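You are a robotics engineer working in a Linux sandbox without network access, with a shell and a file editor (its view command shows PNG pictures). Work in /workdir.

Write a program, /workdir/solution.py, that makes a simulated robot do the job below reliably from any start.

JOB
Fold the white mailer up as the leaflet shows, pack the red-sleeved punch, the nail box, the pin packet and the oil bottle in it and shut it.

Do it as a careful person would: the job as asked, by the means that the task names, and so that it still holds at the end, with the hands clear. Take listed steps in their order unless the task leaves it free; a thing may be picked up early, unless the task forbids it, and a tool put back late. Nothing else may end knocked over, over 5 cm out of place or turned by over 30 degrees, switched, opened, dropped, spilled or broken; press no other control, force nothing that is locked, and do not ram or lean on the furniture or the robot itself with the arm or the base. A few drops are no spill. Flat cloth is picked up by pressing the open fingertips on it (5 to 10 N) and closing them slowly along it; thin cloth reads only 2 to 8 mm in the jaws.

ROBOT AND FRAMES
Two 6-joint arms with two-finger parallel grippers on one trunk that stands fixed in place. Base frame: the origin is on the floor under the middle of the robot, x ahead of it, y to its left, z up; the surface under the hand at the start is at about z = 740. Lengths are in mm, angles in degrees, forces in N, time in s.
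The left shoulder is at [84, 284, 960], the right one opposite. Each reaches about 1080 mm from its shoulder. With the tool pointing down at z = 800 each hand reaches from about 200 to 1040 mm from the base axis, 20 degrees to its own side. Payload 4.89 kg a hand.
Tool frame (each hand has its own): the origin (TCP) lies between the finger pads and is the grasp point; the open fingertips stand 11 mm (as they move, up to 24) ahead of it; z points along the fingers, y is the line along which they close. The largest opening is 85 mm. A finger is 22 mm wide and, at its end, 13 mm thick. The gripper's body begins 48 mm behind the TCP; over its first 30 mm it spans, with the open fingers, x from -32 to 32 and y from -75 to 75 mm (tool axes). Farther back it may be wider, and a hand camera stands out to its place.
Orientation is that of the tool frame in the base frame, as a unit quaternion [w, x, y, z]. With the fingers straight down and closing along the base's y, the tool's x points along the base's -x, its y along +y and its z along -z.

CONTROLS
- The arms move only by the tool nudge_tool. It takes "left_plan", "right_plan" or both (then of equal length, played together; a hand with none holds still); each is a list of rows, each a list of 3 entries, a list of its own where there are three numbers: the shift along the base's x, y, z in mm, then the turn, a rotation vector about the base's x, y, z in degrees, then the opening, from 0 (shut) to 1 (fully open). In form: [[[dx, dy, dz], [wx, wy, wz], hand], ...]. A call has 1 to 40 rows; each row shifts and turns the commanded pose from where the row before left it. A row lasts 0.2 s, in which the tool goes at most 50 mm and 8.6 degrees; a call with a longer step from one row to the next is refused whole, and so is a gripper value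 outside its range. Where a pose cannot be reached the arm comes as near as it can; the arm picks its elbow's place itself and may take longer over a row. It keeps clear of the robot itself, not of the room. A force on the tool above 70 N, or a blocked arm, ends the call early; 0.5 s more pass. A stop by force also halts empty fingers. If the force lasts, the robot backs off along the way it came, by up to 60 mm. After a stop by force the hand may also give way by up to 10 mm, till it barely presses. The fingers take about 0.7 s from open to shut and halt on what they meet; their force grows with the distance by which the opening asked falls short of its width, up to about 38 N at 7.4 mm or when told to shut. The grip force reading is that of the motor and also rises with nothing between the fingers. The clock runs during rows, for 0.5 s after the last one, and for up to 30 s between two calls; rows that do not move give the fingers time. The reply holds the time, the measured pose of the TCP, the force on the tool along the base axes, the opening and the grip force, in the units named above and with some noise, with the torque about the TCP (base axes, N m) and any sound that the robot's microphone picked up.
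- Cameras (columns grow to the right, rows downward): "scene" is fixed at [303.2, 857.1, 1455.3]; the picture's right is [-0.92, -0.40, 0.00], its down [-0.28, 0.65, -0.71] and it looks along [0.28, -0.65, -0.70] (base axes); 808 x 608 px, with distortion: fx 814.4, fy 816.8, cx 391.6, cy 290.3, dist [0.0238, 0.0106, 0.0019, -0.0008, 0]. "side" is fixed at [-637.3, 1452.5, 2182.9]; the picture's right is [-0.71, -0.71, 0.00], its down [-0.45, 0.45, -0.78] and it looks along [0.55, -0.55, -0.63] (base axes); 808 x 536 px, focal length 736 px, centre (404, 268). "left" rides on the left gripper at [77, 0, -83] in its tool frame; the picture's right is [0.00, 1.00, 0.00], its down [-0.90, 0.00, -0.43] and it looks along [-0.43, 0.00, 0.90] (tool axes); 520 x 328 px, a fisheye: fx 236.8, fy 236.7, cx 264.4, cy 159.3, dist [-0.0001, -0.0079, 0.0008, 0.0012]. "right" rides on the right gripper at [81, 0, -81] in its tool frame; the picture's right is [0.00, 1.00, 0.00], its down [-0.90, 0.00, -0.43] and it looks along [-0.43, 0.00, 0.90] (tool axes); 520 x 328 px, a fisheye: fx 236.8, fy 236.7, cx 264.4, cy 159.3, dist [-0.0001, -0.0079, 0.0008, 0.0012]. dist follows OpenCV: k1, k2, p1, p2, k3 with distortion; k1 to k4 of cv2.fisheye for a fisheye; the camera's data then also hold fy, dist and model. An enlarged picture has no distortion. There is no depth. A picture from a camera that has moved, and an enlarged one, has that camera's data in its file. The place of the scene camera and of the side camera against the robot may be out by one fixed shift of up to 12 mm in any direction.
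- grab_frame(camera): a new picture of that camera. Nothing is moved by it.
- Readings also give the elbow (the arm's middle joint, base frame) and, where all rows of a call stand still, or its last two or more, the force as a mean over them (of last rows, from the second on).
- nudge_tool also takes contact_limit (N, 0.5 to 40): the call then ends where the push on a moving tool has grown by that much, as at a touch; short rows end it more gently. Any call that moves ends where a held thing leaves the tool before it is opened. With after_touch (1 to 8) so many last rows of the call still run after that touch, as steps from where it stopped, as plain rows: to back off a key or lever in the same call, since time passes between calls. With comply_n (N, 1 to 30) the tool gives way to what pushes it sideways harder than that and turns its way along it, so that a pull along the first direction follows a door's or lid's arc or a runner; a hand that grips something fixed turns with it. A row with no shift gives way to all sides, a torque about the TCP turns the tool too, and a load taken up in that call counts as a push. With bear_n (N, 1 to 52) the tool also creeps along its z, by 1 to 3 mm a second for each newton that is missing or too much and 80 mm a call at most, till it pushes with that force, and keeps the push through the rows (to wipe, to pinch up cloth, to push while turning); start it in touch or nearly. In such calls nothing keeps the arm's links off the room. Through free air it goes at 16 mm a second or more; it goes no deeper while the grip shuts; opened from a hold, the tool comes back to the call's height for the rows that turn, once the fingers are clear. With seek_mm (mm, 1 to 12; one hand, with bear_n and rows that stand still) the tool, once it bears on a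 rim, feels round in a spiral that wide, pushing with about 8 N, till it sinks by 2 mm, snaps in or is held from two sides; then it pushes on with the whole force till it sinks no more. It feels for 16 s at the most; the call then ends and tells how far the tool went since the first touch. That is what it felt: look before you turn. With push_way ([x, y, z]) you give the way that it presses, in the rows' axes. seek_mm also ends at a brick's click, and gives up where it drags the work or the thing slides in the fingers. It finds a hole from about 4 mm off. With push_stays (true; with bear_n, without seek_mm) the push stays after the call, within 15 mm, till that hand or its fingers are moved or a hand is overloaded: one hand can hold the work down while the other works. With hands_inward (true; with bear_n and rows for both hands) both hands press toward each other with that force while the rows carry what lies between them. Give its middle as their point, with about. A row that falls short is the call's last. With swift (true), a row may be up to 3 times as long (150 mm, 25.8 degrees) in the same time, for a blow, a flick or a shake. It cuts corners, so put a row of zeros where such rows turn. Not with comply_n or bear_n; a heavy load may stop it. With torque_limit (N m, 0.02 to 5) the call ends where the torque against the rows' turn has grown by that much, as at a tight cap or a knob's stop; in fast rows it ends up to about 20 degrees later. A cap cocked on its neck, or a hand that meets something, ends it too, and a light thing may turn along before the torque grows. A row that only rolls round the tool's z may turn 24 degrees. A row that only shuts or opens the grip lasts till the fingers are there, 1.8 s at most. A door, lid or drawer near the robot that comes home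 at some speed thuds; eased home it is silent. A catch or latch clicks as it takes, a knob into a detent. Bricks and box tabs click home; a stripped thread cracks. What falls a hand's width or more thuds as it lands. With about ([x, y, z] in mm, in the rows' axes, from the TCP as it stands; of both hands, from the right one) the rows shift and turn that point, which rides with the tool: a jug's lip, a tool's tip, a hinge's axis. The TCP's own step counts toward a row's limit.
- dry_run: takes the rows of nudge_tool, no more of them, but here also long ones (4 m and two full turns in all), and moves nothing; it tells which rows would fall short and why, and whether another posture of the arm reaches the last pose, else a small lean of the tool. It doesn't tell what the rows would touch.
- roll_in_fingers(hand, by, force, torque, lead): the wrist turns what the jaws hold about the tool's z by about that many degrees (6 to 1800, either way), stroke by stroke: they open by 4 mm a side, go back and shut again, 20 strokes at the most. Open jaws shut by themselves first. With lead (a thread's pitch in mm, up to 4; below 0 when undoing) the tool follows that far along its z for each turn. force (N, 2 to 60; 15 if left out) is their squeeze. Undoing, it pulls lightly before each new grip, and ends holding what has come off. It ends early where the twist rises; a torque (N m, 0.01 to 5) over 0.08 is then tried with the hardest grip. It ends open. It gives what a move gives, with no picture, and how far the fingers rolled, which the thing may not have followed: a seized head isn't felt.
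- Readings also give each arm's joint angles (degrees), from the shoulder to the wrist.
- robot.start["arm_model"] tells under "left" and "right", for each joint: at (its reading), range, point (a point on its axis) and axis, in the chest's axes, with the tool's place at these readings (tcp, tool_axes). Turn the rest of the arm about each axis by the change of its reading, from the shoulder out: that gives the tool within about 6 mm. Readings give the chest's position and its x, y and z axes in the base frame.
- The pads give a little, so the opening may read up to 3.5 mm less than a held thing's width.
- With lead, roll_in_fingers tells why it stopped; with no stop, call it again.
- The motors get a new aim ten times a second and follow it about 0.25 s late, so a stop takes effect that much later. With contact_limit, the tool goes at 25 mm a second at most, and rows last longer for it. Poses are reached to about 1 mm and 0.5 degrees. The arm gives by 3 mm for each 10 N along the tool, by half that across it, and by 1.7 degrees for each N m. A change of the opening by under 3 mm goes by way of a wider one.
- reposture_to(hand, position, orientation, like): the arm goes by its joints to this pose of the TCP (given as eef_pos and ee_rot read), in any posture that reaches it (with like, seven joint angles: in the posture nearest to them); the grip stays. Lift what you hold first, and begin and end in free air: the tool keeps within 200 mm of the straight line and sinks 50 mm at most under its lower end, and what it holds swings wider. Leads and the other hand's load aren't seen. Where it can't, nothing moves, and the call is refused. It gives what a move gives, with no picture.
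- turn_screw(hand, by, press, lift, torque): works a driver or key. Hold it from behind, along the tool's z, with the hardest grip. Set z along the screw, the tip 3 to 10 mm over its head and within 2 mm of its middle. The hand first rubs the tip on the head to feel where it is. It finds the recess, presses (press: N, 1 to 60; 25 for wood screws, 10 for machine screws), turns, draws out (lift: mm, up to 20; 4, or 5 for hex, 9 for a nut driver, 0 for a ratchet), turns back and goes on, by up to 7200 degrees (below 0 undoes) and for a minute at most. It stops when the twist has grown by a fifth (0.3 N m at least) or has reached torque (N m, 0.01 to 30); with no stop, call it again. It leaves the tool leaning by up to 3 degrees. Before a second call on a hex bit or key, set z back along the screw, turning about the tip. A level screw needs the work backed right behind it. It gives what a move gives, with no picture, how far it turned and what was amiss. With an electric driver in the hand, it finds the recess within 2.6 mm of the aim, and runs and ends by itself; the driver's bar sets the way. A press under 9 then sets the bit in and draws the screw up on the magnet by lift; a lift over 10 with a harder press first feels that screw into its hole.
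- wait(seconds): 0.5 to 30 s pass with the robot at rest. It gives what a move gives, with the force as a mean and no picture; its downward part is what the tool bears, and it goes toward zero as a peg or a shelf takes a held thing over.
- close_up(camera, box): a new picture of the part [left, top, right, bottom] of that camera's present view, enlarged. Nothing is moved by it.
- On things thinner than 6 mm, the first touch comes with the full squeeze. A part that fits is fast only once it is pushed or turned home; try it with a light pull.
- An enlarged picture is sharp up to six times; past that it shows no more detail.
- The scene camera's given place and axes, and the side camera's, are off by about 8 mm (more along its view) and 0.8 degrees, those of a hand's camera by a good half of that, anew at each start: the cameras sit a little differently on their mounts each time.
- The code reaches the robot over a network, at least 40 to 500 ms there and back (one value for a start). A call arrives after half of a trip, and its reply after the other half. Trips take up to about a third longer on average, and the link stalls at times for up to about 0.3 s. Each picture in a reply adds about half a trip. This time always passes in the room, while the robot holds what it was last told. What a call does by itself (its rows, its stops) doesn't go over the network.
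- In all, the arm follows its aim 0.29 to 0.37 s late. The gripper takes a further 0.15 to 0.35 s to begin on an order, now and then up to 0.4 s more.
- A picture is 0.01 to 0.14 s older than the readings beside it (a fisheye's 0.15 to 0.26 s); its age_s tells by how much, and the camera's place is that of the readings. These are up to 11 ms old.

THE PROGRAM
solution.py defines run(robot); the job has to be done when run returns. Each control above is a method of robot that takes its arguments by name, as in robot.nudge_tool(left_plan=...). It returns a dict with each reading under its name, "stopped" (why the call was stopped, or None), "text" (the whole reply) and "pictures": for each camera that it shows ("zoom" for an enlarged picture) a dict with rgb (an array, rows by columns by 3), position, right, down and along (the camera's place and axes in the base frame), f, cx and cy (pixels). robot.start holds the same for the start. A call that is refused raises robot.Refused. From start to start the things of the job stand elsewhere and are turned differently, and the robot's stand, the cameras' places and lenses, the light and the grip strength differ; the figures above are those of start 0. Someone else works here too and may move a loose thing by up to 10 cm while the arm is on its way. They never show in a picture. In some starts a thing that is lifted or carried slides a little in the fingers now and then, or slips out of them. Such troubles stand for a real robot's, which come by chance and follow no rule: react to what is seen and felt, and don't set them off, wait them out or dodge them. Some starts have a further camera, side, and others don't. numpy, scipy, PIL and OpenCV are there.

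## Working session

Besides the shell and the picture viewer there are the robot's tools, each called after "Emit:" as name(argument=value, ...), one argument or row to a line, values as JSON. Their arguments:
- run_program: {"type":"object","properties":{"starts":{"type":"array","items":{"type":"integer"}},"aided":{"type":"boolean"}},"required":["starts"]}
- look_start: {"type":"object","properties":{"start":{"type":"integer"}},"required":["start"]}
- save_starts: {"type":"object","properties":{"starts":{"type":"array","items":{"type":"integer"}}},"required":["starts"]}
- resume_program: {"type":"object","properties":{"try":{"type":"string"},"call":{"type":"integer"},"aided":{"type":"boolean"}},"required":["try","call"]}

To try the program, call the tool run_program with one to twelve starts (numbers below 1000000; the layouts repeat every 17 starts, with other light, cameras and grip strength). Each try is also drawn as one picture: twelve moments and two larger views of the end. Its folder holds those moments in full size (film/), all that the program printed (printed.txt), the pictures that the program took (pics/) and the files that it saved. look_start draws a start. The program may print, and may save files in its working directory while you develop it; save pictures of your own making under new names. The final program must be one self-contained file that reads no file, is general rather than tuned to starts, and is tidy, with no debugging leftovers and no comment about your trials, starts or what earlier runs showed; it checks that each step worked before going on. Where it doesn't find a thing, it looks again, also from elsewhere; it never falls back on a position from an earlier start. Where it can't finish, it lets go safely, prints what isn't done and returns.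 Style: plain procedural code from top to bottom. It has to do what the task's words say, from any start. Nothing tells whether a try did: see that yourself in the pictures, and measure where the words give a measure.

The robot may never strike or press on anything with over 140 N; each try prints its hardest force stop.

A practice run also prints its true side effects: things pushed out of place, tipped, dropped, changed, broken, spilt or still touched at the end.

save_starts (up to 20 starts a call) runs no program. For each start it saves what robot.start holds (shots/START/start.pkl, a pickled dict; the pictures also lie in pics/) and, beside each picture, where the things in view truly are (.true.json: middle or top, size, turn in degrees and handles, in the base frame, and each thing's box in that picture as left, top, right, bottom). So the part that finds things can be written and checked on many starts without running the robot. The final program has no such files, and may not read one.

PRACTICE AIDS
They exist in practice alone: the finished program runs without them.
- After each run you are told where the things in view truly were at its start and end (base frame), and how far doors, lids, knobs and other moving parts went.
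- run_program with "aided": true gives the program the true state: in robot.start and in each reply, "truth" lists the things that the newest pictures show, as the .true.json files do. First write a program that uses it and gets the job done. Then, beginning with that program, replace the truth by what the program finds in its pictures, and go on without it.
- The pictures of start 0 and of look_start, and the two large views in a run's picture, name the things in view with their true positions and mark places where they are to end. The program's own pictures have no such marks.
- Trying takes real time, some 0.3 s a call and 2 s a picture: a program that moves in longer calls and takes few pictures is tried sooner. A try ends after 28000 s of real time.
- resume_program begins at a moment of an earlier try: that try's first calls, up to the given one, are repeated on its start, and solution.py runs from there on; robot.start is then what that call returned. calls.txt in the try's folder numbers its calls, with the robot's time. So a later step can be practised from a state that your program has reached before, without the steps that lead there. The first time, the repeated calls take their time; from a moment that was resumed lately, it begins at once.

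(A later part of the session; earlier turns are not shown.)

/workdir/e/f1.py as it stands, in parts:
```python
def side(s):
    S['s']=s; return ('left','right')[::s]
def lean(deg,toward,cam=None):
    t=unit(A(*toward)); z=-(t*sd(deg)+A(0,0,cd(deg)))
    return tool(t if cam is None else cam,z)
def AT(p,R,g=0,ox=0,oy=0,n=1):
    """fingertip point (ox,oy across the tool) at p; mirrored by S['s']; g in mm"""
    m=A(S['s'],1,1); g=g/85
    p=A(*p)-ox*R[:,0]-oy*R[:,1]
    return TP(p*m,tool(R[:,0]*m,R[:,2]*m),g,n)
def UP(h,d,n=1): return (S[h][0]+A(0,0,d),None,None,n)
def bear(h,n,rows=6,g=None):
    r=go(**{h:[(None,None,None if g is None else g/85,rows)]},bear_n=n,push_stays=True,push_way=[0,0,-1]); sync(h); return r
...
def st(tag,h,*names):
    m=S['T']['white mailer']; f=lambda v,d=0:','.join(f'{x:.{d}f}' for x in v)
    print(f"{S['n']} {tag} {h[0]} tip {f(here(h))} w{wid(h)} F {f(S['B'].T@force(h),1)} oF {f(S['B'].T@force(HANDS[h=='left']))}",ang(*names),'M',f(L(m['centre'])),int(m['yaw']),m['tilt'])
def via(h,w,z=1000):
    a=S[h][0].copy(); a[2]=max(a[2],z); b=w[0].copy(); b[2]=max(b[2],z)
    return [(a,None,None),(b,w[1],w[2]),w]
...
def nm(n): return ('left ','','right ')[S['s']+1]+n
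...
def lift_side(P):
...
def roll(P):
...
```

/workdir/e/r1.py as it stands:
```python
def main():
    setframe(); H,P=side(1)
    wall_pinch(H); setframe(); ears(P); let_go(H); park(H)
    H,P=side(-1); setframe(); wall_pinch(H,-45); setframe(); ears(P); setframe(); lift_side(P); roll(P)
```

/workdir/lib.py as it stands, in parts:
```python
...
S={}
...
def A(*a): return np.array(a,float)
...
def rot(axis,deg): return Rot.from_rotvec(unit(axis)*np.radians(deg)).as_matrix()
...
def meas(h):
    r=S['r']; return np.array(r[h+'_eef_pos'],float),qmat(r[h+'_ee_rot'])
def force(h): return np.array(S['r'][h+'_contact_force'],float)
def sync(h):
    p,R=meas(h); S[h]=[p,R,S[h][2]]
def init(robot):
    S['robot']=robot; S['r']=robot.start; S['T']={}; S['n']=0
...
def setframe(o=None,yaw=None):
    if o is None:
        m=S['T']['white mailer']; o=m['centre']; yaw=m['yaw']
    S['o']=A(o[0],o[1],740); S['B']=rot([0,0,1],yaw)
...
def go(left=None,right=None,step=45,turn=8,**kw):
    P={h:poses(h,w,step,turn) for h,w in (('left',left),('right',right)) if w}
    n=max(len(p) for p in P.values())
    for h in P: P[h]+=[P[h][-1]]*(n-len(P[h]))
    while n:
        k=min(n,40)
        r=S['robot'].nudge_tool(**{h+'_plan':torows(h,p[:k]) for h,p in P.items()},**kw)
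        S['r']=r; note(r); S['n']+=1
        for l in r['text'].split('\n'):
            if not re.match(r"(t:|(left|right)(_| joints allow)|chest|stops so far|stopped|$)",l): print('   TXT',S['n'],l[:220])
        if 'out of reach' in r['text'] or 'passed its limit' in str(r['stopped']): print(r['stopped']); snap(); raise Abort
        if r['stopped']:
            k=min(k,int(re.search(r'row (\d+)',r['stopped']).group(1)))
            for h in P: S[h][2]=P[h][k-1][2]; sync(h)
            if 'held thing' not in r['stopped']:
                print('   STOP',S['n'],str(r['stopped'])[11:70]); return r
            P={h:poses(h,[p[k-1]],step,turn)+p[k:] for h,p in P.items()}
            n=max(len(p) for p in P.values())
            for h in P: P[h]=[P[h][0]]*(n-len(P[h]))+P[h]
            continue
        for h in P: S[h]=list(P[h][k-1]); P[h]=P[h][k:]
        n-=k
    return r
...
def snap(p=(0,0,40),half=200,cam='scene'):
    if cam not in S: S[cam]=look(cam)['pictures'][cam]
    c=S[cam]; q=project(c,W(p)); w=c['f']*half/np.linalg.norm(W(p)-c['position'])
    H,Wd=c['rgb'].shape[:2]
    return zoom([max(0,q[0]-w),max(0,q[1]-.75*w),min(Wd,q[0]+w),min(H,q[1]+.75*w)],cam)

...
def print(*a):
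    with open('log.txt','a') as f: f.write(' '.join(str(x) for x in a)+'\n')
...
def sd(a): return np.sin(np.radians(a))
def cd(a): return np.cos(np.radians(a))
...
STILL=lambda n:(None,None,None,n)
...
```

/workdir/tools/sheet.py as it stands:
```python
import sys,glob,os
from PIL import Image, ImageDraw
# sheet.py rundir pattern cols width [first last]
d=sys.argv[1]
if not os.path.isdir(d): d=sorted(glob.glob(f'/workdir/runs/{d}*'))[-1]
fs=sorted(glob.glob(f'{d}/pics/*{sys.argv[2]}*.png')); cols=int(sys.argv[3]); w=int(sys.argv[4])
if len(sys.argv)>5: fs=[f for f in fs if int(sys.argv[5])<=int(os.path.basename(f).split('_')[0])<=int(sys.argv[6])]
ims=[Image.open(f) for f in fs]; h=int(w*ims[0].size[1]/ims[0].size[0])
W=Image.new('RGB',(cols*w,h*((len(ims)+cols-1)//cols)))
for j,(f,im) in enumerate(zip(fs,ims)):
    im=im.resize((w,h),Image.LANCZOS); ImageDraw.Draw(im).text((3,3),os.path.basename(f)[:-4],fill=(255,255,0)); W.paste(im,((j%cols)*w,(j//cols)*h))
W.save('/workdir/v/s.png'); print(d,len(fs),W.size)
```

```bash
cd /workdir && cat e/f1.py && cat e/r1.py && cat mk lg && cat tools/mock.py
```

```text
def side(s):
    S['s']=s; return ('left','right')[::s]
def lean(deg,toward,cam=None):
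    t=unit(A(*toward)); z=-(t*sd(deg)+A(0,0,cd(deg)))
    return tool(t if cam is None else cam,z)
def AT(p,R,g=0,ox=0,oy=0,n=1):
    """fingertip point (ox,oy across the tool) at p; mirrored by S['s']; g in mm"""
    m=A(S['s'],1,1); g=g/85
    p=A(*p)-ox*R[:,0]-oy*R[:,1]
    return TP(p*m,tool(R[:,0]*m,R[:,2]*m),g,n)
def UP(h,d,n=1): return (S[h][0]+A(0,0,d),None,None,n)
def bear(h,n,rows=6,g=None):
    r=go(**{h:[(None,None,None if g is None else g/85,rows)]},bear_n=n,push_stays=True,push_way=[0,0,-1]); sync(h); return r
def wid(h): return S['r'][h+'_width']
def st(tag,h,*names):
    m=S['T']['white mailer']; f=lambda v,d=0:','.join(f'{x:.{d}f}' for x in v)
    print(f"{S['n']} {tag} {h[0]} tip {f(here(h))} w{wid(h)} F {f(S['B'].T@force(h),1)} oF {f(S['B'].T@force(HANDS[h=='left']))}",ang(*names),'M',f(L(m['centre'])),int(m['yaw']),m['tilt'])
def via(h,w,z=1000):
    a=S[h][0].copy(); a[2]=max(a[2],z); b=w[0].copy(); b[2]=max(b[2],z)
    return [(a,None,None),(b,w[1],w[2]),w]
def slot_pinch(h):
    R=lean(45,(-1,0,0),(1,0,0)); kw=dict(bear_n=5,push_stays=True,push_way=[0,0,-1])
    go(**{h:via(h,AT((103,0,50),R,48,-11),900)+[AT((103,0,7),R,48,-11,n=3),STILL(2)]})
    bear(h,5,6); p=S[h][0].copy(); d=S['B'][:,0]*S['s']
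    go(**{h:[(p-6*d,None,None,4),(p,None,None,4),(None,None,26/85,8),STILL(4)]},**kw); sync(h); st('pinch',h)
    if wid(h)<33: raise Abort
    return R
def place(x,y):
    H,P=side(S['s']); setframe(); R=slot_pinch(H)
    go(**{H:[UP(H,45,4)]})
    setframe((x,y),-90)
    go(**{H:[AT((101,0,45),R,26,-11)]},step=20,turn=4)
    return R
QB=lean(48,(cd(22),sd(22),0),(0,0,1))
def back(a,out=0): return AT(A(72,59+195*cd(a)+8*sd(a),195*sd(a)-14*cd(a))+out*A(cd(22),sd(22),0),QB,0,11)
def first_bends(R):
    H,P=side(S['s']); FW='front wall'; N=('back wall','lid','tuck flap')
    Q=lean(35,(0,-1,0))
    def front(a):
        e=A(85,-59-60*cd(a)-1.5*sd(a),1.5+60*sd(a)-1.5*cd(a))
        d=Q[:,2] if a<55 else A(0,cd(a),-sd(a))
        return AT(e+10*d,Q,0,-11)
    go(**{P:via(P,AT((85,-150,25),Q,0,-11),900)+[front(24)]}); st('under',P,FW)
    if wid(H)<33: raise Abort
    go(**{H:[AT((101,0,3),R,26,-11,n=8),STILL(1)]}); bear(H,15,4); st('down',H,FW)
    go(**{P:[front(a) for a in range(28,73,4)]+[STILL(1)]}); st('f72',P,FW)
    go(**{P:[front(a) for a in range(64,23,-8)]+[AT((85,-135,35),Q,0,-11),AT((100,-130,110),lean(15,(0,-1,0)),0,-11)]}); st('rel',P,FW)
    go(**{H:[AT((101,0,55),R,26,-11,n=5)]})
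    go(**{P:[AT((230,-100,130),DOWN,0,-11),AT((200,250,130),QB,0,11),back(10,60),back(10)]}); st('under',P,*N)
    go(**{H:[AT((101,0,3),R,26,-11,n=8),STILL(1)]}); bear(H,15,4); st('down',H,*N)
    go(**{P:[back(a) for a in range(14,79,4)]+[STILL(1)]}); st('b78',P,*N); snap()
    go(**{P:[back(a) for a in range(70,25,-6)]+[back(25,70)]}); st('rel',P,*N)
    go(**{H:[(None,None,48/85,3),UP(H,60,2)]}); st('off',H,FW,*N)
def overbend():
    H,P=side(S['s']); FW='front wall'; N=('back wall','lid','tuck flap'); setframe()
    R=lean(12,(-1,0,0))
    go(**{H:via(H,AT((-205,0,40),R,85,11),930)+[AT((-205,0,7),R,85,11,n=3),STILL(2)]}); bear(H,30,8); st('hold',H)
    go(**{P:[back(25,70),back(25)]+[back(a) for a in range(30,91,5)]}); st('b90',P,*N)
    def over(a,r,t=0,u=70): return AT((u,59+r*cd(a)+1.5*sd(a),1.5+r*sd(a)-1.5*cd(a)),lean(t,(cd(22),sd(22),0),(-1,0,0)),0,0,-8)
    go(**{P:[over(a,195,48*max(0,130-a)/40) for a in range(95,136,5)]})
    def wall(a,r,u=-30): return AT((u,59+r*cd(a)+1.5*sd(a),1.5+r*sd(a)-1.5*cd(a)),lean(25,(0,1,0),(-1,0,0)),0,0,8)
    go(**{P:[wall(133,190,60),wall(131,60),wall(140,50),wall(147,50),STILL(30)]},step=25); st('b147',P,*N); snap()
    go(**{P:[wall(131,60),wall(125,190,60)]+[over(a,200) for a in range(120,89,-10)]+[over(70,220),over(80,290)]},step=25); st('rel',P,*N)
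    def front(a,u=-70):
        r=60 if a<90 else 48
        e=A(u,-59-r*cd(a)-1.5*sd(a),1.5+r*sd(a)-1.5*cd(a))-A(0,0,12 if a<90 else 0)
        return AT(e,DOWN,0,-11)
    go(**{P:[AT((0,-140,290),DOWN,0,-11),AT((-70,-140,20),DOWN,0,-11),front(30)]}); st('at',P,FW)
    go(**{P:[front(a) for a in range(35,121,5)]+[STILL(1)]}); st('f120',P,FW)
    go(**{P:[front(a) for a in range(125,151,5)]+[STILL(34)]}); st('f150',P,FW)
    go(**{P:[front(a) for a in range(143,59,-10)]+[AT((0,-100,150),DOWN,0,-11)]}); st('rel',P,FW,*N)
    go(**{H:[UP(H,6),UP(H,120)]}); snap(); st('end',H,FW,*N)

def nm(n): return ('left ','','right ')[S['s']+1]+n
def wall_pinch(H,u=-55):
    R=lean(8,(-1,0,0))
    go(**{H:via(H,AT((u,-62,85),R,40),900)+[AT((u,-61,30),R,40,n=3),AT((u,-59.5,9),R,12,11,n=4),AT((u,-59,6),R,0,11,n=4),STILL(1)]}); bear(H,20,5); st('wp',H,'front wall')
def let_go(H,g=30):
    go(**{H:[UP(H,3),(None,None,g/85,3),UP(H,110,3)]})
def ears(P):
    N=(nm('front ear'),nm('back ear'),'front wall','back wall')
    def front(a,z=24):
        r=45 if a<=90 else 38; k=np.clip((90-a)/10,-1,1)
        return AT((104.8+r*cd(a)+1.5*sd(a)+13,-59+r*sd(a)-1.5*cd(a)-11*k-(8 if 80<a<100 else 0),z),DOWN)
    go(**{P:via(P,front(-20,90),900)+[front(-20)]+[front(a) for a in range(-10,61,10)]}); st('fe60',P,*N)
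    go(**{P:[front(a) for a in range(70,146,10)]+[front(148),STILL(25)]}); st('fe',P,*N)
    go(**{P:[front(a) for a in range(140,59,-20)]+[front(50,110)]}); st('rel',P,*N)
    def back(a,z=24):
        b=min(a+15,90); R=lean(30-b/9,(cd(b),-sd(b),0)); r=46 if a<=90 else 38; k=np.clip((90-a)/10,-1,1)
        c=A(104.8+r*cd(a)+1.5*sd(a),61.5-r*sd(a)+1.5*cd(a),z)+13*A(sd(b),cd(b),0)-(11*k+(8 if 80<a<100 else 0))*A(cd(b),-sd(b),0)
        return AT(c,R)
    go(**{P:[AT((215,0,110),lean(20,(1,0,0))),AT((215,95,60),lean(30,(1,0,0))),AT((155,95,24),lean(30,(1,0,0)))]+[back(a) for a in range(0,61,10)]}); st('be60',P,*N)
    go(**{P:[back(a) for a in range(70,141,10)]+[back(150),STILL(25)]}); st('be',P,*N); snap((0,0,40),150)
    go(**{P:[back(a) for a in range(140,59,-20)]+[AT((175,15,40),lean(20,(0,-1,0))),AT((200,0,130),DOWN)]}); st('rel',P,*N)
def lift_side(P):
    N=(nm('outer wall'),nm('wall top'),nm('inner wall'),nm('back ear'),'back wall')
    R=lean(0,(1,0,0)); F=lambda u,z,n=1: AT((u,0,z),R,0,-11,0,n)
    go(**{P:via(P,F(244,40),860)+[F(244,6,2),STILL(1)]}); bear(P,3,6); z0=here(P)[2]
    go(**{P:[F(244,z0+.8),F(238,z0+.8,2),STILL(1)]})
    kw=dict(bear_n=6,push_way=wv((-S['s'],0,0)),push_stays=True)
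    go(**{P:[STILL(6)]},**kw); sync(P); st('push',P,*N)
    u0=here(P)[0]*S['s']-11; z0=here(P)[2]
    go(**{P:[F(u0-125*(1-cd(a)),z0+125*sd(a)) for a in np.arange(1.5,27.1,1.5)]},**kw); sync(P); st('up',P,*N)
    go(**{P:[F(109.8+124*cd(a),1.5+124*sd(a)-min(18,a-25)) for a in range(31,62,6)]}); st('60',P,*N)
    if S['T'][N[0]]['now']<30: raise Abort
    go(**{P:[AT((109.8+124*cd(60)+15,0,91),lean(0,(1,-1,0))),AT((109.8+124*cd(60)+13,0,91),DOWN)]})
def roll(P):
    N=(nm('outer wall'),nm('wall top'),nm('inner wall'),nm('front ear'),nm('back ear'),'back wall')
    F=lambda u,z,g=0,n=1: AT((u,0,z),DOWN,g,0,g/2+13,n)
    go(**{P:[F(109.8+124*cd(a),1.5+124*sd(a)-18) for a in range(60,91,6)]}); st('90',P,*N)
    go(**{P:[F(105-41*sd(b)+3*cd(b),64+43*cd(b)+2*sd(b),min(38,b)) for b in range(0,91,10)]+[STILL(2)]}); st('top',P,*N); snap((0,0,40),150)
    G=lambda u,z,o=113,n=1: AT(((u+o)/2,0,z),DOWN,o-u,n=n)
    for u,z in ((74,42),(82,28),(92,22)):
        go(**{P:[G(u,z,113,5),STILL(2)]}); st('dn',P,*N)
    r=go(**{P:[G(98,22,111.8,3),G(104.9,22,104.9,5),STILL(3)]}); st('shut',P,*N); snap((0,0,40),150)
    go(**{P:[G(90,22,120,3),G(90,130,120,3)]}); st('rel',P,*N); snap((0,0,40),150)
def park(h,g=0):
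    s=1 if h=='right' else -1
    go(**{h:[(np.r_[S[h][0][:2],max(S[h][0][2],870)],None,None),TP((s*230,-70,150),DOWN,g/85)]})
def main():
    setframe(); H,P=side(1)
    wall_pinch(H); setframe(); ears(P); let_go(H); park(H)
    H,P=side(-1); setframe(); wall_pinch(H,-45); setframe(); ears(P); setframe(); lift_side(P); roll(P)
#!/bin/bash
cat lib.py "$@" > solution.py; python3 -m py_compile solution.py
#!/bin/bash
n=${1:-$(ls /workdir/runs | tail -1 | cut -c1-3)}
for d in /workdir/runs/${n}*; do echo $(basename $d) $(date +%H:%M); cat $d/log.txt | cut -c1-${2:-230}; tail -5 $d/printed.txt 2>/dev/null| cut -c1-300; done
"""usage: mock.py 'python statements' ; runs solution.py's functions against an IK-only robot"""
import sys,os,numpy as np,builtins
sys.path.insert(0,os.path.dirname(__file__)); import kin
from scipy.spatial.transform import Rotation as Rot
def segd(a,b,c,d):
    t=np.linspace(0,1,9)[:,None]; P=a+(b-a)*t; v=d-c
    s=np.clip((P-c)@v/(v@v),0,1)[:,None]; return np.linalg.norm(P-c-s*v,axis=1).min()
class Robot:
    class Refused(Exception): pass
    def __init__(s,x,y,yaw=-90):
        s.q={h:kin.q0(h) for h in ('left','right')}; s.P={h:list(kin.fk(h,s.q[h])[:2])+[1.] for h in s.q}; s.n=0; s.m=(x,y,yaw); s.start=s.reply(); s.w={}
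    def reply(s):
        r=dict(t=s.n,text='',stopped=None,truth=[dict(name='white mailer',centre=[s.m[0],s.m[1],741],yaw=s.m[2],tilt=0)])
        for h,(p,R,g) in s.P.items():
            q=Rot.from_matrix(R).as_quat(); r[h+'_eef_pos']=p.copy(); r[h+'_ee_rot']=q[[3,0,1,2]]; r[h+'_width']=36.8 if abs(g*85-26)<.1 else g*85
            r[h+'_contact_force']=[0,0,0]; r[h+'_ft_torque']=[0,0,0]; r[h+'_grasp_force']=0; r[h+'_joint angles']=list(s.q[h])
        return r
    def caps(s,h):
        p,R,P,Ax=kin.fk(h,s.q[h]); z=R[:,2]
        lat=Ax[3]*np.sign((P[4]-P[3])@Ax[3])
        return [('fore',P[2]+lat*120,P[3]+lat*0,45),('w1',P[3]-lat*30,P[4],45),('w2',P[4],P[5]-z*100,45),('w3',P[5]-z*140,p-z*110,42),
                ('lnk',p-z*75-R[:,1]*58,p-z*75+R[:,1]*58,24),('bod',p-z*70,p-z*110,36),('cam',p-z*85+R[:,0]*40,p-z*85+R[:,0]*80,24),('fin',p+z*15,p-z*50,12)]
    def warn(s,k,v,txt):
        k=(s.n,k)
        if k not in s.w or v>s.w[k][0]: s.w[k]=(v,txt)
    def nudge_tool(s,left_plan=None,right_plan=None,**kw):
        s.n+=1; f=sys._getframe(); names=[]
        while f: names.append(f'{f.f_code.co_name}:{f.f_lineno}'); f=f.f_back
        s.at=' '.join(n for n in names[1:4] if not n.startswith(('go:','<')))
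        for i in range(len(left_plan or right_plan)):
            for h,pl in (('left',left_plan),('right',right_plan)):
                if not pl: continue
                d,w,g=pl[i]; p,R,_=s.P[h]; s.P[h]=[p+d,Rot.from_rotvec(np.radians(w)).as_matrix()@R,g]
                q,e=kin.ik(h,*s.P[h][:2],s.q[h]); s.q[h]=q; T=f'{s.at} {h} row {i} q={np.round(q).astype(int).tolist()}'
                if e>1.5: s.warn(h+'e',e,f'SHORT {e:.0f} '+T)
                elif q[2]<18: s.warn(h+'s',-q[2],'stretch '+T)
                if q[2]>150: s.warn(h+'c',q[2],'curl '+T)
                if abs(q[4])<15 or abs(q[4])>160: s.warn(h+'w',1,'wrist '+T)
                for nm,a,b,r in s.caps(h):
                    lo=min(a[2],b[2])-r-740
                    if nm!='fin' and lo<8: s.warn(h+'t',-lo,f'low {nm} {lo:.0f} '+T)
            c=min((segd(a,b,c,d)-r-k,n,m) for n,a,b,r in s.caps('left') for m,c,d,k in s.caps('right'))
            if c[0]<15: s.warn('x',-c[0],f'near {c[0]:.0f} {c[1]}-{c[2]} {s.at} row {i}')
        return s.reply()
    def wait(s,**k): return s.reply()
if __name__=='__main__':
    src=open('solution.py').read()
    for code in sys.argv[2:]:
        G={}; exec(src,G); G['print']=lambda *a:None; G['snap']=G['look']=G['st']=lambda *a,**k:None
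        x,y=map(float,code.split(',')[:2]); r=Robot(x,y); G['init'](r); G['X0'],G['Y0']=x,y; G['SG']=int(code.split(',')[2]); G['setframe'](); G['side'](G['SG'])
        exec(sys.argv[1],G); print('==',code,r.n,'calls')
        for k,v in r.w.items(): print('  ',k[0],v[1])
```

View /workdir/v/leaf.png

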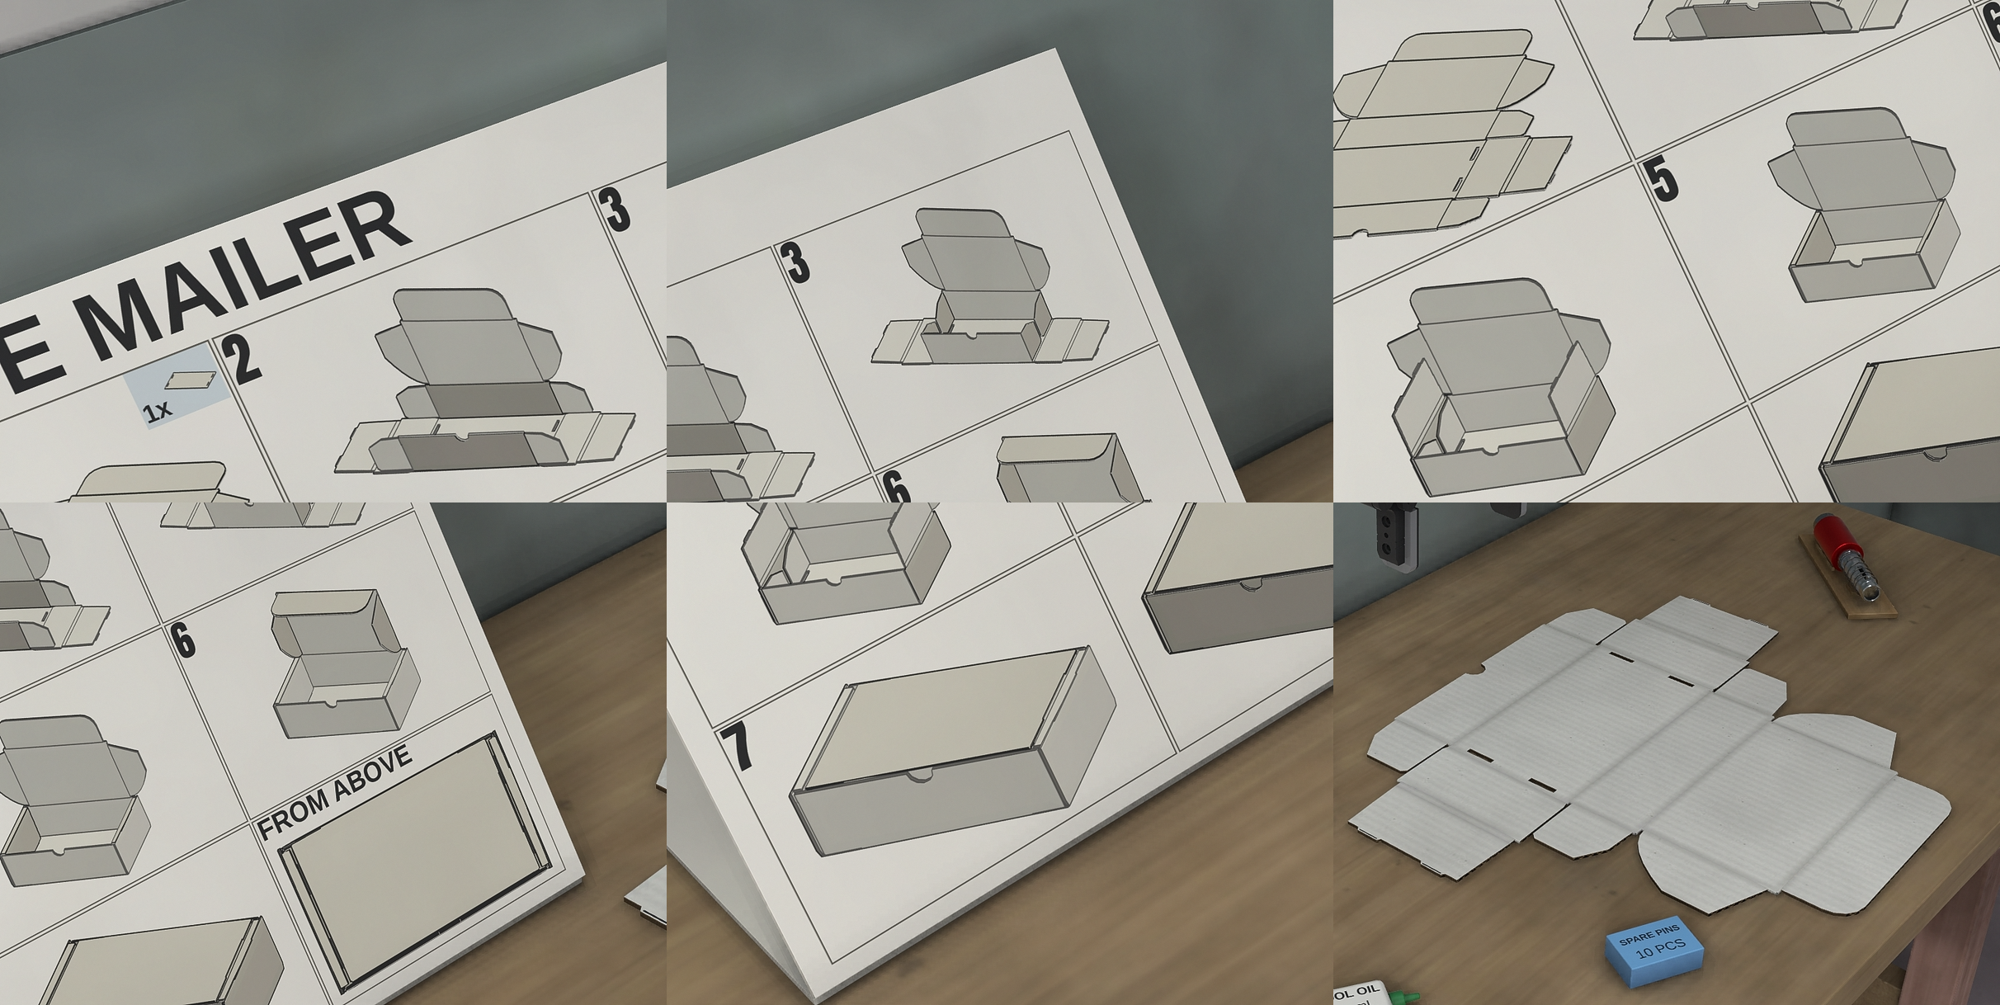

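```bash
cd /workdir && sed -i "s/if S\['T'\]\[N\[0\]\]\['now'\]<30: raise Abort/if S['T'].get(N[0],{'now':90})['now']<30: raise Abort/" e/f1.py e/r1.py && ./mk e/f1.py e/r1.py && python3 tools/mock.py 'main()' 579,50,1 && ./lg 028
```

```text
== 579,50,1 32 calls
028_start13 08:20
2 hold l tip -193,1,4 w85.8 F 0.7,-7.3,29.5 oF -1,0,-0  M 0,0,2 -91 0
3 b90 r tip 78,72,187 w0.0 F 0.1,0.6,-0.1 oF 1,-6,29 bw=29.6? l=7.7 tf=1.0 M 0,0,6 -91 2
6 b147 r tip -31,14,35 w0.0 F 0.6,0.2,7.9 oF -0,-5,30 bw=144.7 l=3.3 tf=1.3 M 0,0,1 -91 0
9 rel r tip 68,121,287 w0.0 F 0.5,0.4,0.1 oF 0,-5,30 bw=83.5 l=1.2 tf=1.3 M 0,0,2 -91 0
10 at r tip -69,-122,17 w0.0 F 0.3,-3.5,1.6 oF 0,-5,31 fw=32.2 M -0,1,2 -91 0
11 f120 r tip -69,-48,44 w0.0 F 0.5,-4.9,-1.0 oF 0,-3,30 fw=118.7 M -0,2,2 -90 0
12 f150 r tip -71,-28,31 w0.0 F -0.4,-5.4,7.3 oF -0,-3,30 fw=144.5 M -0,4,1 -90 0
13 rel r tip 1,-109,149 w0.0 F -0.2,-0.4,-0.3 oF -0,-1,30 fw=84.6 bw=83.2? l=1.2 tf=1.2 M -0,4,2 -90 0
15 end l tip -194,1,114 w84.7 F 0.2,0.4,-0.5 oF -1,1,-0 fw=84.6? bw=83.2? l=1.2? tf=1.2? M -0,4,1 -90 0
18 wp l tip -55,-59,12 w2.8 F -0.0,-2.2,8.6 oF 0,-0,0 fw=89.9 M 0,0,1 -90 0
20 fe r tip 86,-26,22 w0.0 F 3.7,-3.7,3.0 oF -6,4,9 rfe=0.6 rbe=0.0? fw=92.8 bw=78.7 M -24,15,2 -72 0
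21 rel r tip 139,-39,107 w0.0 F -0.5,0.1,-0.6 oF -1,-1,7 rfe=7.3 rbe=0.0? fw=89.9 bw=76.8 M -1,0,2 -89 0
23 be r tip 86,31,15 w0.0 F 9.2,3.0,0.0 oF -8,-1,9 rfe=7.3 rbe=127.5 fw=92.1 bw=91.0 M -7,3,3 -86 2
25 rel r tip 201,2,130 w0.0 F 0.3,-0.4,-0.8 oF -2,-2,6 rfe=7.3 rbe=65.1 fw=90.0 bw=82.6 M -2,0,1 -89 0
29 wp r tip 45,-57,23 w2.9 F 0.4,-0.2,12.1 oF -1,0,-1 fw=89.8 M 1,2,1 -89 0
31 fe l tip -83,-29,21 w0.0 F -6.0,-1.6,8.8 oF 12,2,6 lfe=8.4 lbe=-6.8? fw=92.9 bw=79.5 M 26,11,2 -108 0
32 rel l tip -136,-42,102 w0.0 F 0.1,0.1,-0.2 oF 3,1,5 lfe=13.2 lbe=-6.8? fw=90.1 bw=77.7 M 2,-0,1 -90 0
34 be l tip -83,27,13 w0.0 F -0.9,0.5,0.1 oF 1,-1,8 lfe=13.2 lbe=142.8 fw=90.1 bw=80.3 M 1,-0,1 -89 0
36 rel l tip -201,-1,125 w0.0 F 0.3,-0.0,0.3 oF 1,-2,11 lfe=13.2 lbe=70.8 fw=90.1 bw=79.4 M 1,-0,1 -89 0
40 push l tip -246,0,1 w0.0 F -5.2,-1.0,3.9 oF 3,-1,9 low=0.0 lwt=-0.4 liw=0.5 lbe=70.8 bw=79.4 M 0,0,1 -89 0
41 up l tip -217,-1,56 w0.0 F -0.2,0.0,0.5 oF 2,-0,9 low=0.2 lwt=-0.3 liw=-0.1 lbe=70.8 bw=79.4 M 0,0,1 -89 0
42 90 l tip -115,-0,104 w0.0 F -1.0,0.3,0.6 oF 0,-1,8 low=0.2 lwt=-0.3 liw=-0.1? lbe=70.8 bw=79.4 M 0,0,2 -89 0
43 top l tip -92,1,63 w42.9 F -0.6,-0.9,1.3 oF 1,-1,5 low=0.2 lwt=-0.3 liw=-0.1? lbe=70.8 bw=79.4 M 0,0,1 -89 0
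45 dn l tip -90,1,36 w42.9 F -0.0,-0.1,-0.5 oF -1,-1,10 low=0.2 lwt=-0.3 liw=-0.1? lbe=70.7 bw=79.4 M 0,0,2 -89 0
46 dn l tip -96,1,27 w32.6 F 0.1,0.5,-0.4 oF 0,1,9 low=0.2 lwt=-0.3 liw=-0.1 lbe=67.5 bw=79.4 M 0,0,2 -89 0
47 dn l tip -100,1,22 w21.0 F -0.2,0.4,0.2 oF 0,1,8 low=0.2 lwt=-0.3 liw=-0.1 lbe=67.2 bw=79.4 M 0,0,1 -89 0
48 shut l tip -104,0,22 w0.1 F -0.2,0.0,-1.1 oF -0,2,7 low=0.2 lwt=-0.3 liw=-0.1 lbe=66.5 bw=79.4? M 0,0,1 -89 0
50 rel l tip -101,2,128 w30.3 F 0.2,-0.9,-0.4 oF 2,-2,8 low=0.2? lwt=-0.3? liw=-0.1? lbe=66.5 bw=78.6 M 0,0,1 -89 0
```

Emit:
resume_program(
  try="028_start13",
  call=35,
  aided=true,
)

```text
start 13: the program ran to its end; ended at 220 s after 27 calls; force stops 0; side effects: set box front is still touched; picture: runs/029_start13/film.png
truly, at the start (base frame, mm): white mailer middle [678.0, -26.0, 741.0], turned -70.0 degrees; red-sleeved punch middle [560.0, -279.0, 762.0], turned -135.0 degrees; white mailer inside top [682.0, -25.0, 743.0], turned -70.0 degrees; nail box middle [677.0, 343.0, 751.0], turned 31.0 degrees; pin packet middle [753.0, 247.0, 749.0], turned 126.0 degrees; oil bottle middle [860.0, 235.0, 749.0], turned 138.0 degrees; white mailer front wall middle [594.0, -57.0, 741.0], turned to 0.0 degrees (shut 90.0, open 0.0); white mailer right front ear middle [640.0, -179.0, 741.0], turned to -0.0 degrees (shut 90.0, open 0.0); punch rest middle [560.0, -279.0, 745.0], turned -135.0 degrees; white mailer right outer wall middle [726.0, -156.0, 741.0], turned to -0.0 degrees (shut 90.0, open 0.0); white mailer left front ear middle [550.0, 67.0, 741.0], turned to -0.0 degrees (shut 90.0, open 0.0); white mailer right wall top middle [738.0, -188.0, 741.0], turned to 0.0 degrees (shut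 90.0, open 0.0); white mailer right inner wall middle [749.0, -220.0, 741.0], turned to 0.0 degrees (shut 90.0, open 0.0); leaflet middle [934.0, 509.0, 873.0], turned -91.0 degrees; white mailer left outer wall middle [630.0, 105.0, 741.0], turned to -0.0 degrees (shut 90.0, open 0.0); white mailer back wall middle [762.0, 5.0, 741.0], turned to -0.0 degrees (shut 90.0, open 0.0)
truly, at the end (base frame, mm): white mailer middle [584.0, 52.0, 742.0], turned -90.0 degrees; red-sleeved punch middle [560.0, -279.0, 762.0], turned -135.0 degrees; white mailer inside top [588.0, 52.0, 743.0], turned -90.0 degrees; nail box middle [677.0, 343.0, 751.0], turned 31.0 degrees; pin packet middle [753.0, 247.0, 749.0], turned 126.0 degrees; oil bottle middle [860.0, 235.0, 749.0], turned 138.0 degrees; white mailer front wall middle [524.0, 52.0, 772.0], turned to 89.4 degrees (shut 90.0, open 0.0); white mailer right front ear middle [549.0, -61.0, 771.0], turned to 72.9 degrees (shut 90.0, open 0.0); white mailer left lid wing middle [664.0, 171.0, 859.0], turned to 0.0 degrees (shut 90.0, open 0.0); white mailer left back ear middle [625.0, 167.0, 774.0], turned to 64.8 degrees (shut 90.0, open 0.0); white mailer left wall top middle [584.0, 224.0, 742.0], turned to -0.5 degrees (shut 90.0, open 0.0); white mailer left front ear middle [550.0, 164.0, 771.0], turned to 74.4 degrees (shut 90.0, open 0.0); white mailer left inner wall middle [585.0, 258.0, 742.0], turned to -0.2 degrees (shut 90.0, open 0.0); white mailer left outer wall middle [584.0, 191.0, 742.0], turned to 0.4 degrees (shut 90.0, open 0.0); white mailer right outer wall middle [583.0, -87.0, 742.0], turned to 0.0 degrees (shut 90.0, open 0.0); white mailer right back ear middle [623.0, -63.0, 775.0], turned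 to 68.9 degrees (shut 90.0, open 0.0)
truly, parts that move: white mailer front wall turns from 90 (shut) to 0 (open) degrees: 0 at the start, 0 to 0 on the way, 0 at the end; white mailer right front ear turns from 90 (shut) to 0 (open) degrees: -0 at the start, -0 to -0 on the way, -0 at the end; white mailer right outer wall turns from 90 (shut) to 0 (open) degrees: -0 at the start, -0 to -0 on the way, -0 at the end; white mailer left front ear turns from 90 (shut) to 0 (open) degrees: -0 at the start, -0 to -0 on the way, -0 at the end; white mailer right wall top turns from 90 (shut) to 0 (open) degrees: 0 at the start, 0 to 0 on the way, 0 at the end; white mailer right inner wall turns from 90 (shut) to 0 (open) degrees: 0 at the start, 0 to 0 on the way, 0 at the end; white mailer left outer wall turns from 90 (shut) to 0 (open) degrees: -0 at the start, -0 to -0 on the way, -0 at the end; white mailer back wall turns from 90 (shut) to 0 (open) degrees: -0 at the start, -0 to -0 on the way, -0 at the end
```

```bash
cd /workdir && ./lg 029 && python3 tools/sheet.py 029 '*zoom' 3 600
```

```text
029_start13 08:25
2 wp l tip -43,-58,8 w2.7 F -1.5,-4.2,20.6 oF 0,1,-1 fw=90.0 M 0,1,1 -90 0
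3 fe60 r tip 139,-34,24 w0.0 F 1.7,-0.6,0.1 oF -1,-2,19 rfe=94.8 rbe=-6.4 fw=90.1 bw=81.8 M -1,1,2 -89 0
4 fe r tip 85,-29,25 w0.0 F 0.9,0.3,0.4 oF -1,-2,19 rfe=154.6 rbe=-6.4 fw=89.8 bw=81.8 M -1,2,2 -89 0
5 rel r tip 149,-40,108 w0.0 F 0.6,-0.0,-0.7 oF -2,-1,19 rfe=72.3 rbe=-6.4? fw=89.8 bw=81.8 M -1,2,2 -89 0
6 be60 r tip 137,32,24 w0.0 F 0.9,0.1,-0.1 oF -2,-3,20 rfe=72.3 rbe=64.6 fw=89.9 bw=88.6 M -1,2,2 -89 0
7 be r tip 85,28,23 w0.0 F 0.6,-0.4,-0.4 oF -2,-3,19 rfe=89.0 rbe=142.8 fw=90.0 bw=81.6 M 0,0,2 -90 0
10 rel r tip 198,-3,131 w0.0 F 0.2,-0.4,-0.3 oF -2,-4,21 rfe=72.9 rbe=68.9 fw=90.0 bw=81.0 M 0,0,2 -90 0
14 wp r tip 30,-61,9 w2.8 F 2.0,-3.2,17.4 oF 0,-0,0 fw=89.7 M -1,-2,1 -90 0
15 fe60 l tip -144,-31,14 w0.0 F -1.2,-0.3,0.8 oF 1,-2,22 lfe=87.0 lbe=-6.4 fw=89.8 bw=79.3 M 1,1,2 -90 0
16 fe l tip -88,-28,16 w0.0 F -1.1,1.4,0.4 oF 2,-3,19 lfe=159.0 lbe=-6.4 fw=89.4 bw=79.3 M 1,1,2 -90 0
17 rel l tip -150,-38,104 w0.0 F -0.2,0.3,-1.1 oF 2,-2,20 lfe=92.6 lbe=-6.4? fw=89.5 bw=79.3 M 1,1,2 -90 0
18 be60 l tip -139,36,16 w0.0 F -0.5,1.8,-0.2 oF 2,-2,19 lfe=92.6 lbe=60.6 fw=89.5 bw=79.3? M 1,1,2 -90 0
19 be l tip -84,29,16 w0.0 F -0.6,-0.3,0.8 oF 2,-3,20 lfe=92.6 lbe=139.7 fw=89.4 bw=79.8 M 1,2,2 -90 0
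21 rel l tip -201,0,119 w0.0 F -0.2,-0.6,-0.7 oF 2,-2,18 lfe=74.4 lbe=64.8 fw=89.4 bw=79.7 M 0,2,2 -90 0
25 push l tip -246,0,-1 w0.0 F -3.3,-0.3,5.0 oF -0,-1,18 low=0.1 lwt=-0.5 liw=0.4 lbe=64.8 bw=79.7 M 0,0,1 -90 0
26 up l tip -228,-0,55 w0.0 F 0.2,0.1,-1.0 oF 0,-1,18 low=0.4 lwt=-0.5 liw=-0.2 lbe=64.8 bw=79.7 M 0,0,2 -90 0
27 60 l tip -181,0,92 w0.0 F 0.8,1.1,-1.5 oF 0,-2,18 low=0.4 lwt=-0.5 liw=-0.2 lbe=64.8 bw=79.7? M 0,0,2 -90 0
ABORT 27
/workdir/runs/029_start13 2 (1800, 452)
```

View /workdir/runs/029_start13/film.png

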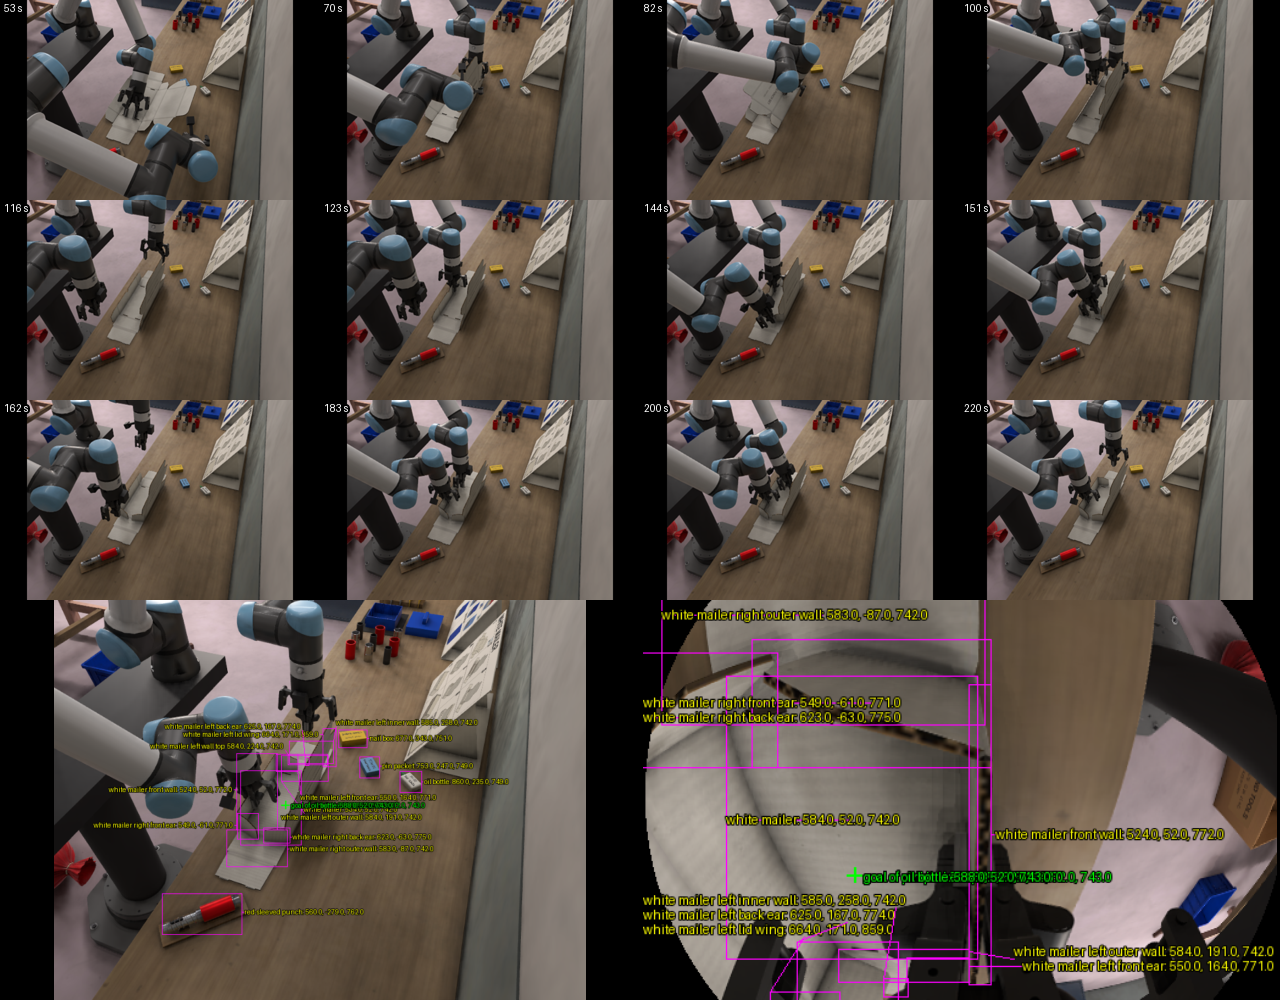

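```bash
cd /workdir && cat runs/029_start13/calls.txt | cut -c1-150 | tail -32 && python3 - <<'E'
import re
s=open('lib.py').read()
s=s.replace("""    p,R=meas(h); S[h]=[p,R,S[h][2]]
""","""    p,R=meas(h); f=force(h)
    if np.linalg.norm(f)>2.5: p=p-.15*f-.15*(f@R[:,2])*R[:,2]
    S[h]=[p,R,S[h][2]]
""")
s=s.replace("""        n-=k
    return r
""","""        n-=k
    for h in P:
        e=np.linalg.norm(meas(h)[0]-S[h][0])
        if not kw and e>2.5 and np.linalg.norm(force(h))<2.5: print('   sync',h,np.round(S['B'].T@(meas(h)[0]-S[h][0]),1)); sync(h)
    return r
""")
open('lib.py','w').write(s)
s=open('e/f1.py').read()
a=s.index('def lift_side'); b=s.index('def roll')
s=s[:a]+'''def lift_side(H,P):
    N=(nm('outer wall'),nm('wall top'),nm('inner wall'),nm('back ear'),'back wall')
    def edge(a,out=0):
        Q=lean(np.interp(a,(20,70),(35,0)),(1,0,0),(0,-1,0)); d=np.interp(a,(20,70),(12,18))
        return AT(A(108.3+125*cd(a)+1.5*sd(a)+out,-5,1.5+125*sd(a)-1.5*cd(a))+d*Q[:,2],Q,0,0,13)
    sync(H); p,R,g=S[H]; p=meas(H)[0]
    go(**{H:[(p+A(0,0,45),rot(S['B'][:,1],-6*S['s'])@R,g,5)],P:via(P,edge(13,50),860)}); st('lift',H,*N)
    go(**{P:[edge(13)]}); st('under',P,*N); snap()
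    go(**{H:[(p,R,g,6),STILL(1)]}); bear(H,20,5); st('down',H,*N)
    go(**{P:[edge(a) for a in range(18,67,6)]}); st('66',P,*N)
    if S['T'].get(N[0],{'now':90})['now']<30: raise Abort
'''+s[b:]
s=s.replace("for a in range(60,91,6)]}); st('90'","for a in range(72,91,6)]}); st('90'")
open('e/f1.py','w').write(s)
open('e/r1.py','w').write('''def main():
    setframe(); H,P=side(-1)
    go(**{P:[UP(P,10)]}); sync(P)
    lift_side(H,P); roll(P)
''')
E
grep -n "def park" -A3 e/f1.py e/r1.py
```

```text
31 108.2 s nudge_tool
32 111.4 s nudge_tool
33 113.0 s nudge_tool
34 113.2 s close_up
35 115.5 s nudge_tool
36 121.1 s nudge_tool
37 122.9 s nudge_tool
38 126.7 s nudge_tool
39 134.3 s nudge_tool
40 136.5 s nudge_tool
41 143.5 s nudge_tool
42 151.3 s nudge_tool
43 151.5 s grab_frame
44 151.8 s close_up
45 154.9 s nudge_tool
46 157.9 s nudge_tool
47 161.9 s nudge_tool
48 169.7 s nudge_tool
49 171.5 s nudge_tool
50 175.3 s nudge_tool
51 182.9 s nudge_tool
52 185.1 s nudge_tool
53 192.1 s nudge_tool
54 199.9 s nudge_tool
55 200.1 s close_up
56 203.3 s nudge_tool
57 207.7 s nudge_tool
58 209.7 s nudge_tool
59 211.5 s nudge_tool
60 213.5 s nudge_tool
61 217.9 s nudge_tool
62 219.9 s nudge_tool
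e/f1.py:116:def park(h,g=0):
e/f1.py-117-    s=1 if h=='right' else -1
e/f1.py-118-    go(**{h:[(np.r_[S[h][0][:2],max(S[h][0][2],870)],None,None),TP((s*230,-70,150),DOWN,g/85)]})
```

```bash
cd /workdir && cat > e/r1.py <<'E'
def main():
    setframe(); H,P=side(-1); S[H][2]=0
    lift_side(H,P); roll(P)
E
./mk e/f1.py e/r1.py
```

```text
(no output)
```

Emit:
resume_program(
  try="029_start13",
  call=56,
  aided=true,
)

```text
start 13: the program ran to its end; ended at 213 s after 7 calls; force stops 0; side effects: set box front is still touched; picture: runs/030_start13/film.png
truly, at the start (base frame, mm): white mailer middle [678.0, -26.0, 741.0], turned -70.0 degrees; red-sleeved punch middle [560.0, -279.0, 762.0], turned -135.0 degrees; white mailer inside top [682.0, -25.0, 743.0], turned -70.0 degrees; nail box middle [677.0, 343.0, 751.0], turned 31.0 degrees; pin packet middle [753.0, 247.0, 749.0], turned 126.0 degrees; oil bottle middle [860.0, 235.0, 749.0], turned 138.0 degrees; white mailer front wall middle [594.0, -57.0, 741.0], turned to 0.0 degrees (shut 90.0, open 0.0); white mailer right front ear middle [640.0, -179.0, 741.0], turned to -0.0 degrees (shut 90.0, open 0.0); punch rest middle [560.0, -279.0, 745.0], turned -135.0 degrees; white mailer right outer wall middle [726.0, -156.0, 741.0], turned to -0.0 degrees (shut 90.0, open 0.0); white mailer left front ear middle [550.0, 67.0, 741.0], turned to -0.0 degrees (shut 90.0, open 0.0); white mailer right wall top middle [738.0, -188.0, 741.0], turned to 0.0 degrees (shut 90.0, open 0.0); white mailer right inner wall middle [749.0, -220.0, 741.0], turned to 0.0 degrees (shut 90.0, open 0.0); leaflet middle [934.0, 509.0, 873.0], turned -91.0 degrees; white mailer left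 outer wall middle [630.0, 105.0, 741.0], turned to -0.0 degrees (shut 90.0, open 0.0); white mailer back wall middle [762.0, 5.0, 741.0], turned to -0.0 degrees (shut 90.0, open 0.0)
truly, at the end (base frame, mm): white mailer middle [583.0, 52.0, 742.0], turned -90.0 degrees; red-sleeved punch middle [560.0, -279.0, 762.0], turned -135.0 degrees; white mailer inside top [587.0, 52.0, 743.0], turned -90.0 degrees; nail box middle [677.0, 343.0, 751.0], turned 31.0 degrees; pin packet middle [753.0, 247.0, 749.0], turned 126.0 degrees; oil bottle middle [860.0, 235.0, 749.0], turned 138.0 degrees; white mailer front wall middle [524.0, 52.0, 772.0], turned to 89.5 degrees (shut 90.0, open 0.0); white mailer right front ear middle [548.0, -60.0, 771.0], turned to 74.8 degrees (shut 90.0, open 0.0); white mailer left lid wing middle [669.0, 171.0, 858.0], turned to 0.0 degrees (shut 90.0, open 0.0); white mailer left inner wall middle [584.0, 257.0, 754.0], turned to 5.5 degrees (shut 90.0, open 0.0); white mailer left front ear middle [550.0, 163.0, 771.0], turned to 76.8 degrees (shut 90.0, open 0.0); white mailer left back ear middle [626.0, 168.0, 775.0], turned to 64.3 degrees (shut 90.0, open 0.0); white mailer left wall top middle [584.0, 225.0, 745.0], turned to 7.4 degrees (shut 90.0, open 0.0); white mailer right outer wall middle [582.0, -87.0, 742.0], turned to 0.6 degrees (shut 90.0, open 0.0); white mailer left outer wall middle [584.0, 191.0, 743.0], turned to 2.7 degrees (shut 90.0, open 0.0); white mailer right back ear middle [624.0, -63.0, 776.0], turned to 68.9 degrees (shut 90.0, open 0.0)
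truly, parts that move: white mailer front wall turns from 90 (shut) to 0 (open) degrees: 0 at the start, 0 to 0 on the way, 0 at the end; white mailer right front ear turns from 90 (shut) to 0 (open) degrees: -0 at the start, -0 to -0 on the way, -0 at the end; white mailer right outer wall turns from 90 (shut) to 0 (open) degrees: -0 at the start, -0 to -0 on the way, -0 at the end; white mailer left front ear turns from 90 (shut) to 0 (open) degrees: -0 at the start, -0 to -0 on the way, -0 at the end; white mailer right wall top turns from 90 (shut) to 0 (open) degrees: 0 at the start, 0 to 0 on the way, 0 at the end; white mailer right inner wall turns from 90 (shut) to 0 (open) degrees: 0 at the start, 0 to 0 on the way, 0 at the end; white mailer left outer wall turns from 90 (shut) to 0 (open) degrees: -0 at the start, -0 to -0 on the way, -0 at the end; white mailer back wall turns from 90 (shut) to 0 (open) degrees: -0 at the start, -0 to -0 on the way, -0 at the end
```

```bash
cd /workdir && ./lg && python3 tools/sheet.py 030 '*zoom' 2 700
```

```text
030_start13 08:29
1 lift r tip 31,-60,52 w2.6 F -0.3,0.3,-0.1 oF -1,0,0 low=0.1 lwt=-0.5 liw=0.5 lbe=64.2? bw=78.8 M -4,-3,32 -90 17
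2 under l tip -239,-5,15 w0.1 F -15.8,3.8,1.7 oF 16,-3,-1 low=3.8 lwt=1.3 liw=0.9 lbe=64.3 bw=78.8 M 2,-4,29 -90 16
6 down r tip 31,-60,9 w2.8 F 2.6,-1.9,18.5 oF -1,-0,-0 low=5.2 lwt=5.8 liw=11.1 lbe=64.3 bw=76.9 M 0,0,2 -90 0
7 66 l tip -173,-6,99 w0.1 F -0.1,0.1,-0.7 oF 2,-1,18 low=2.7 lwt=7.4 liw=5.5 lbe=64.3 bw=76.9? M 0,0,2 -90 0
ABORT 7
/workdir/runs/030_start13 1 (1400, 527)
```

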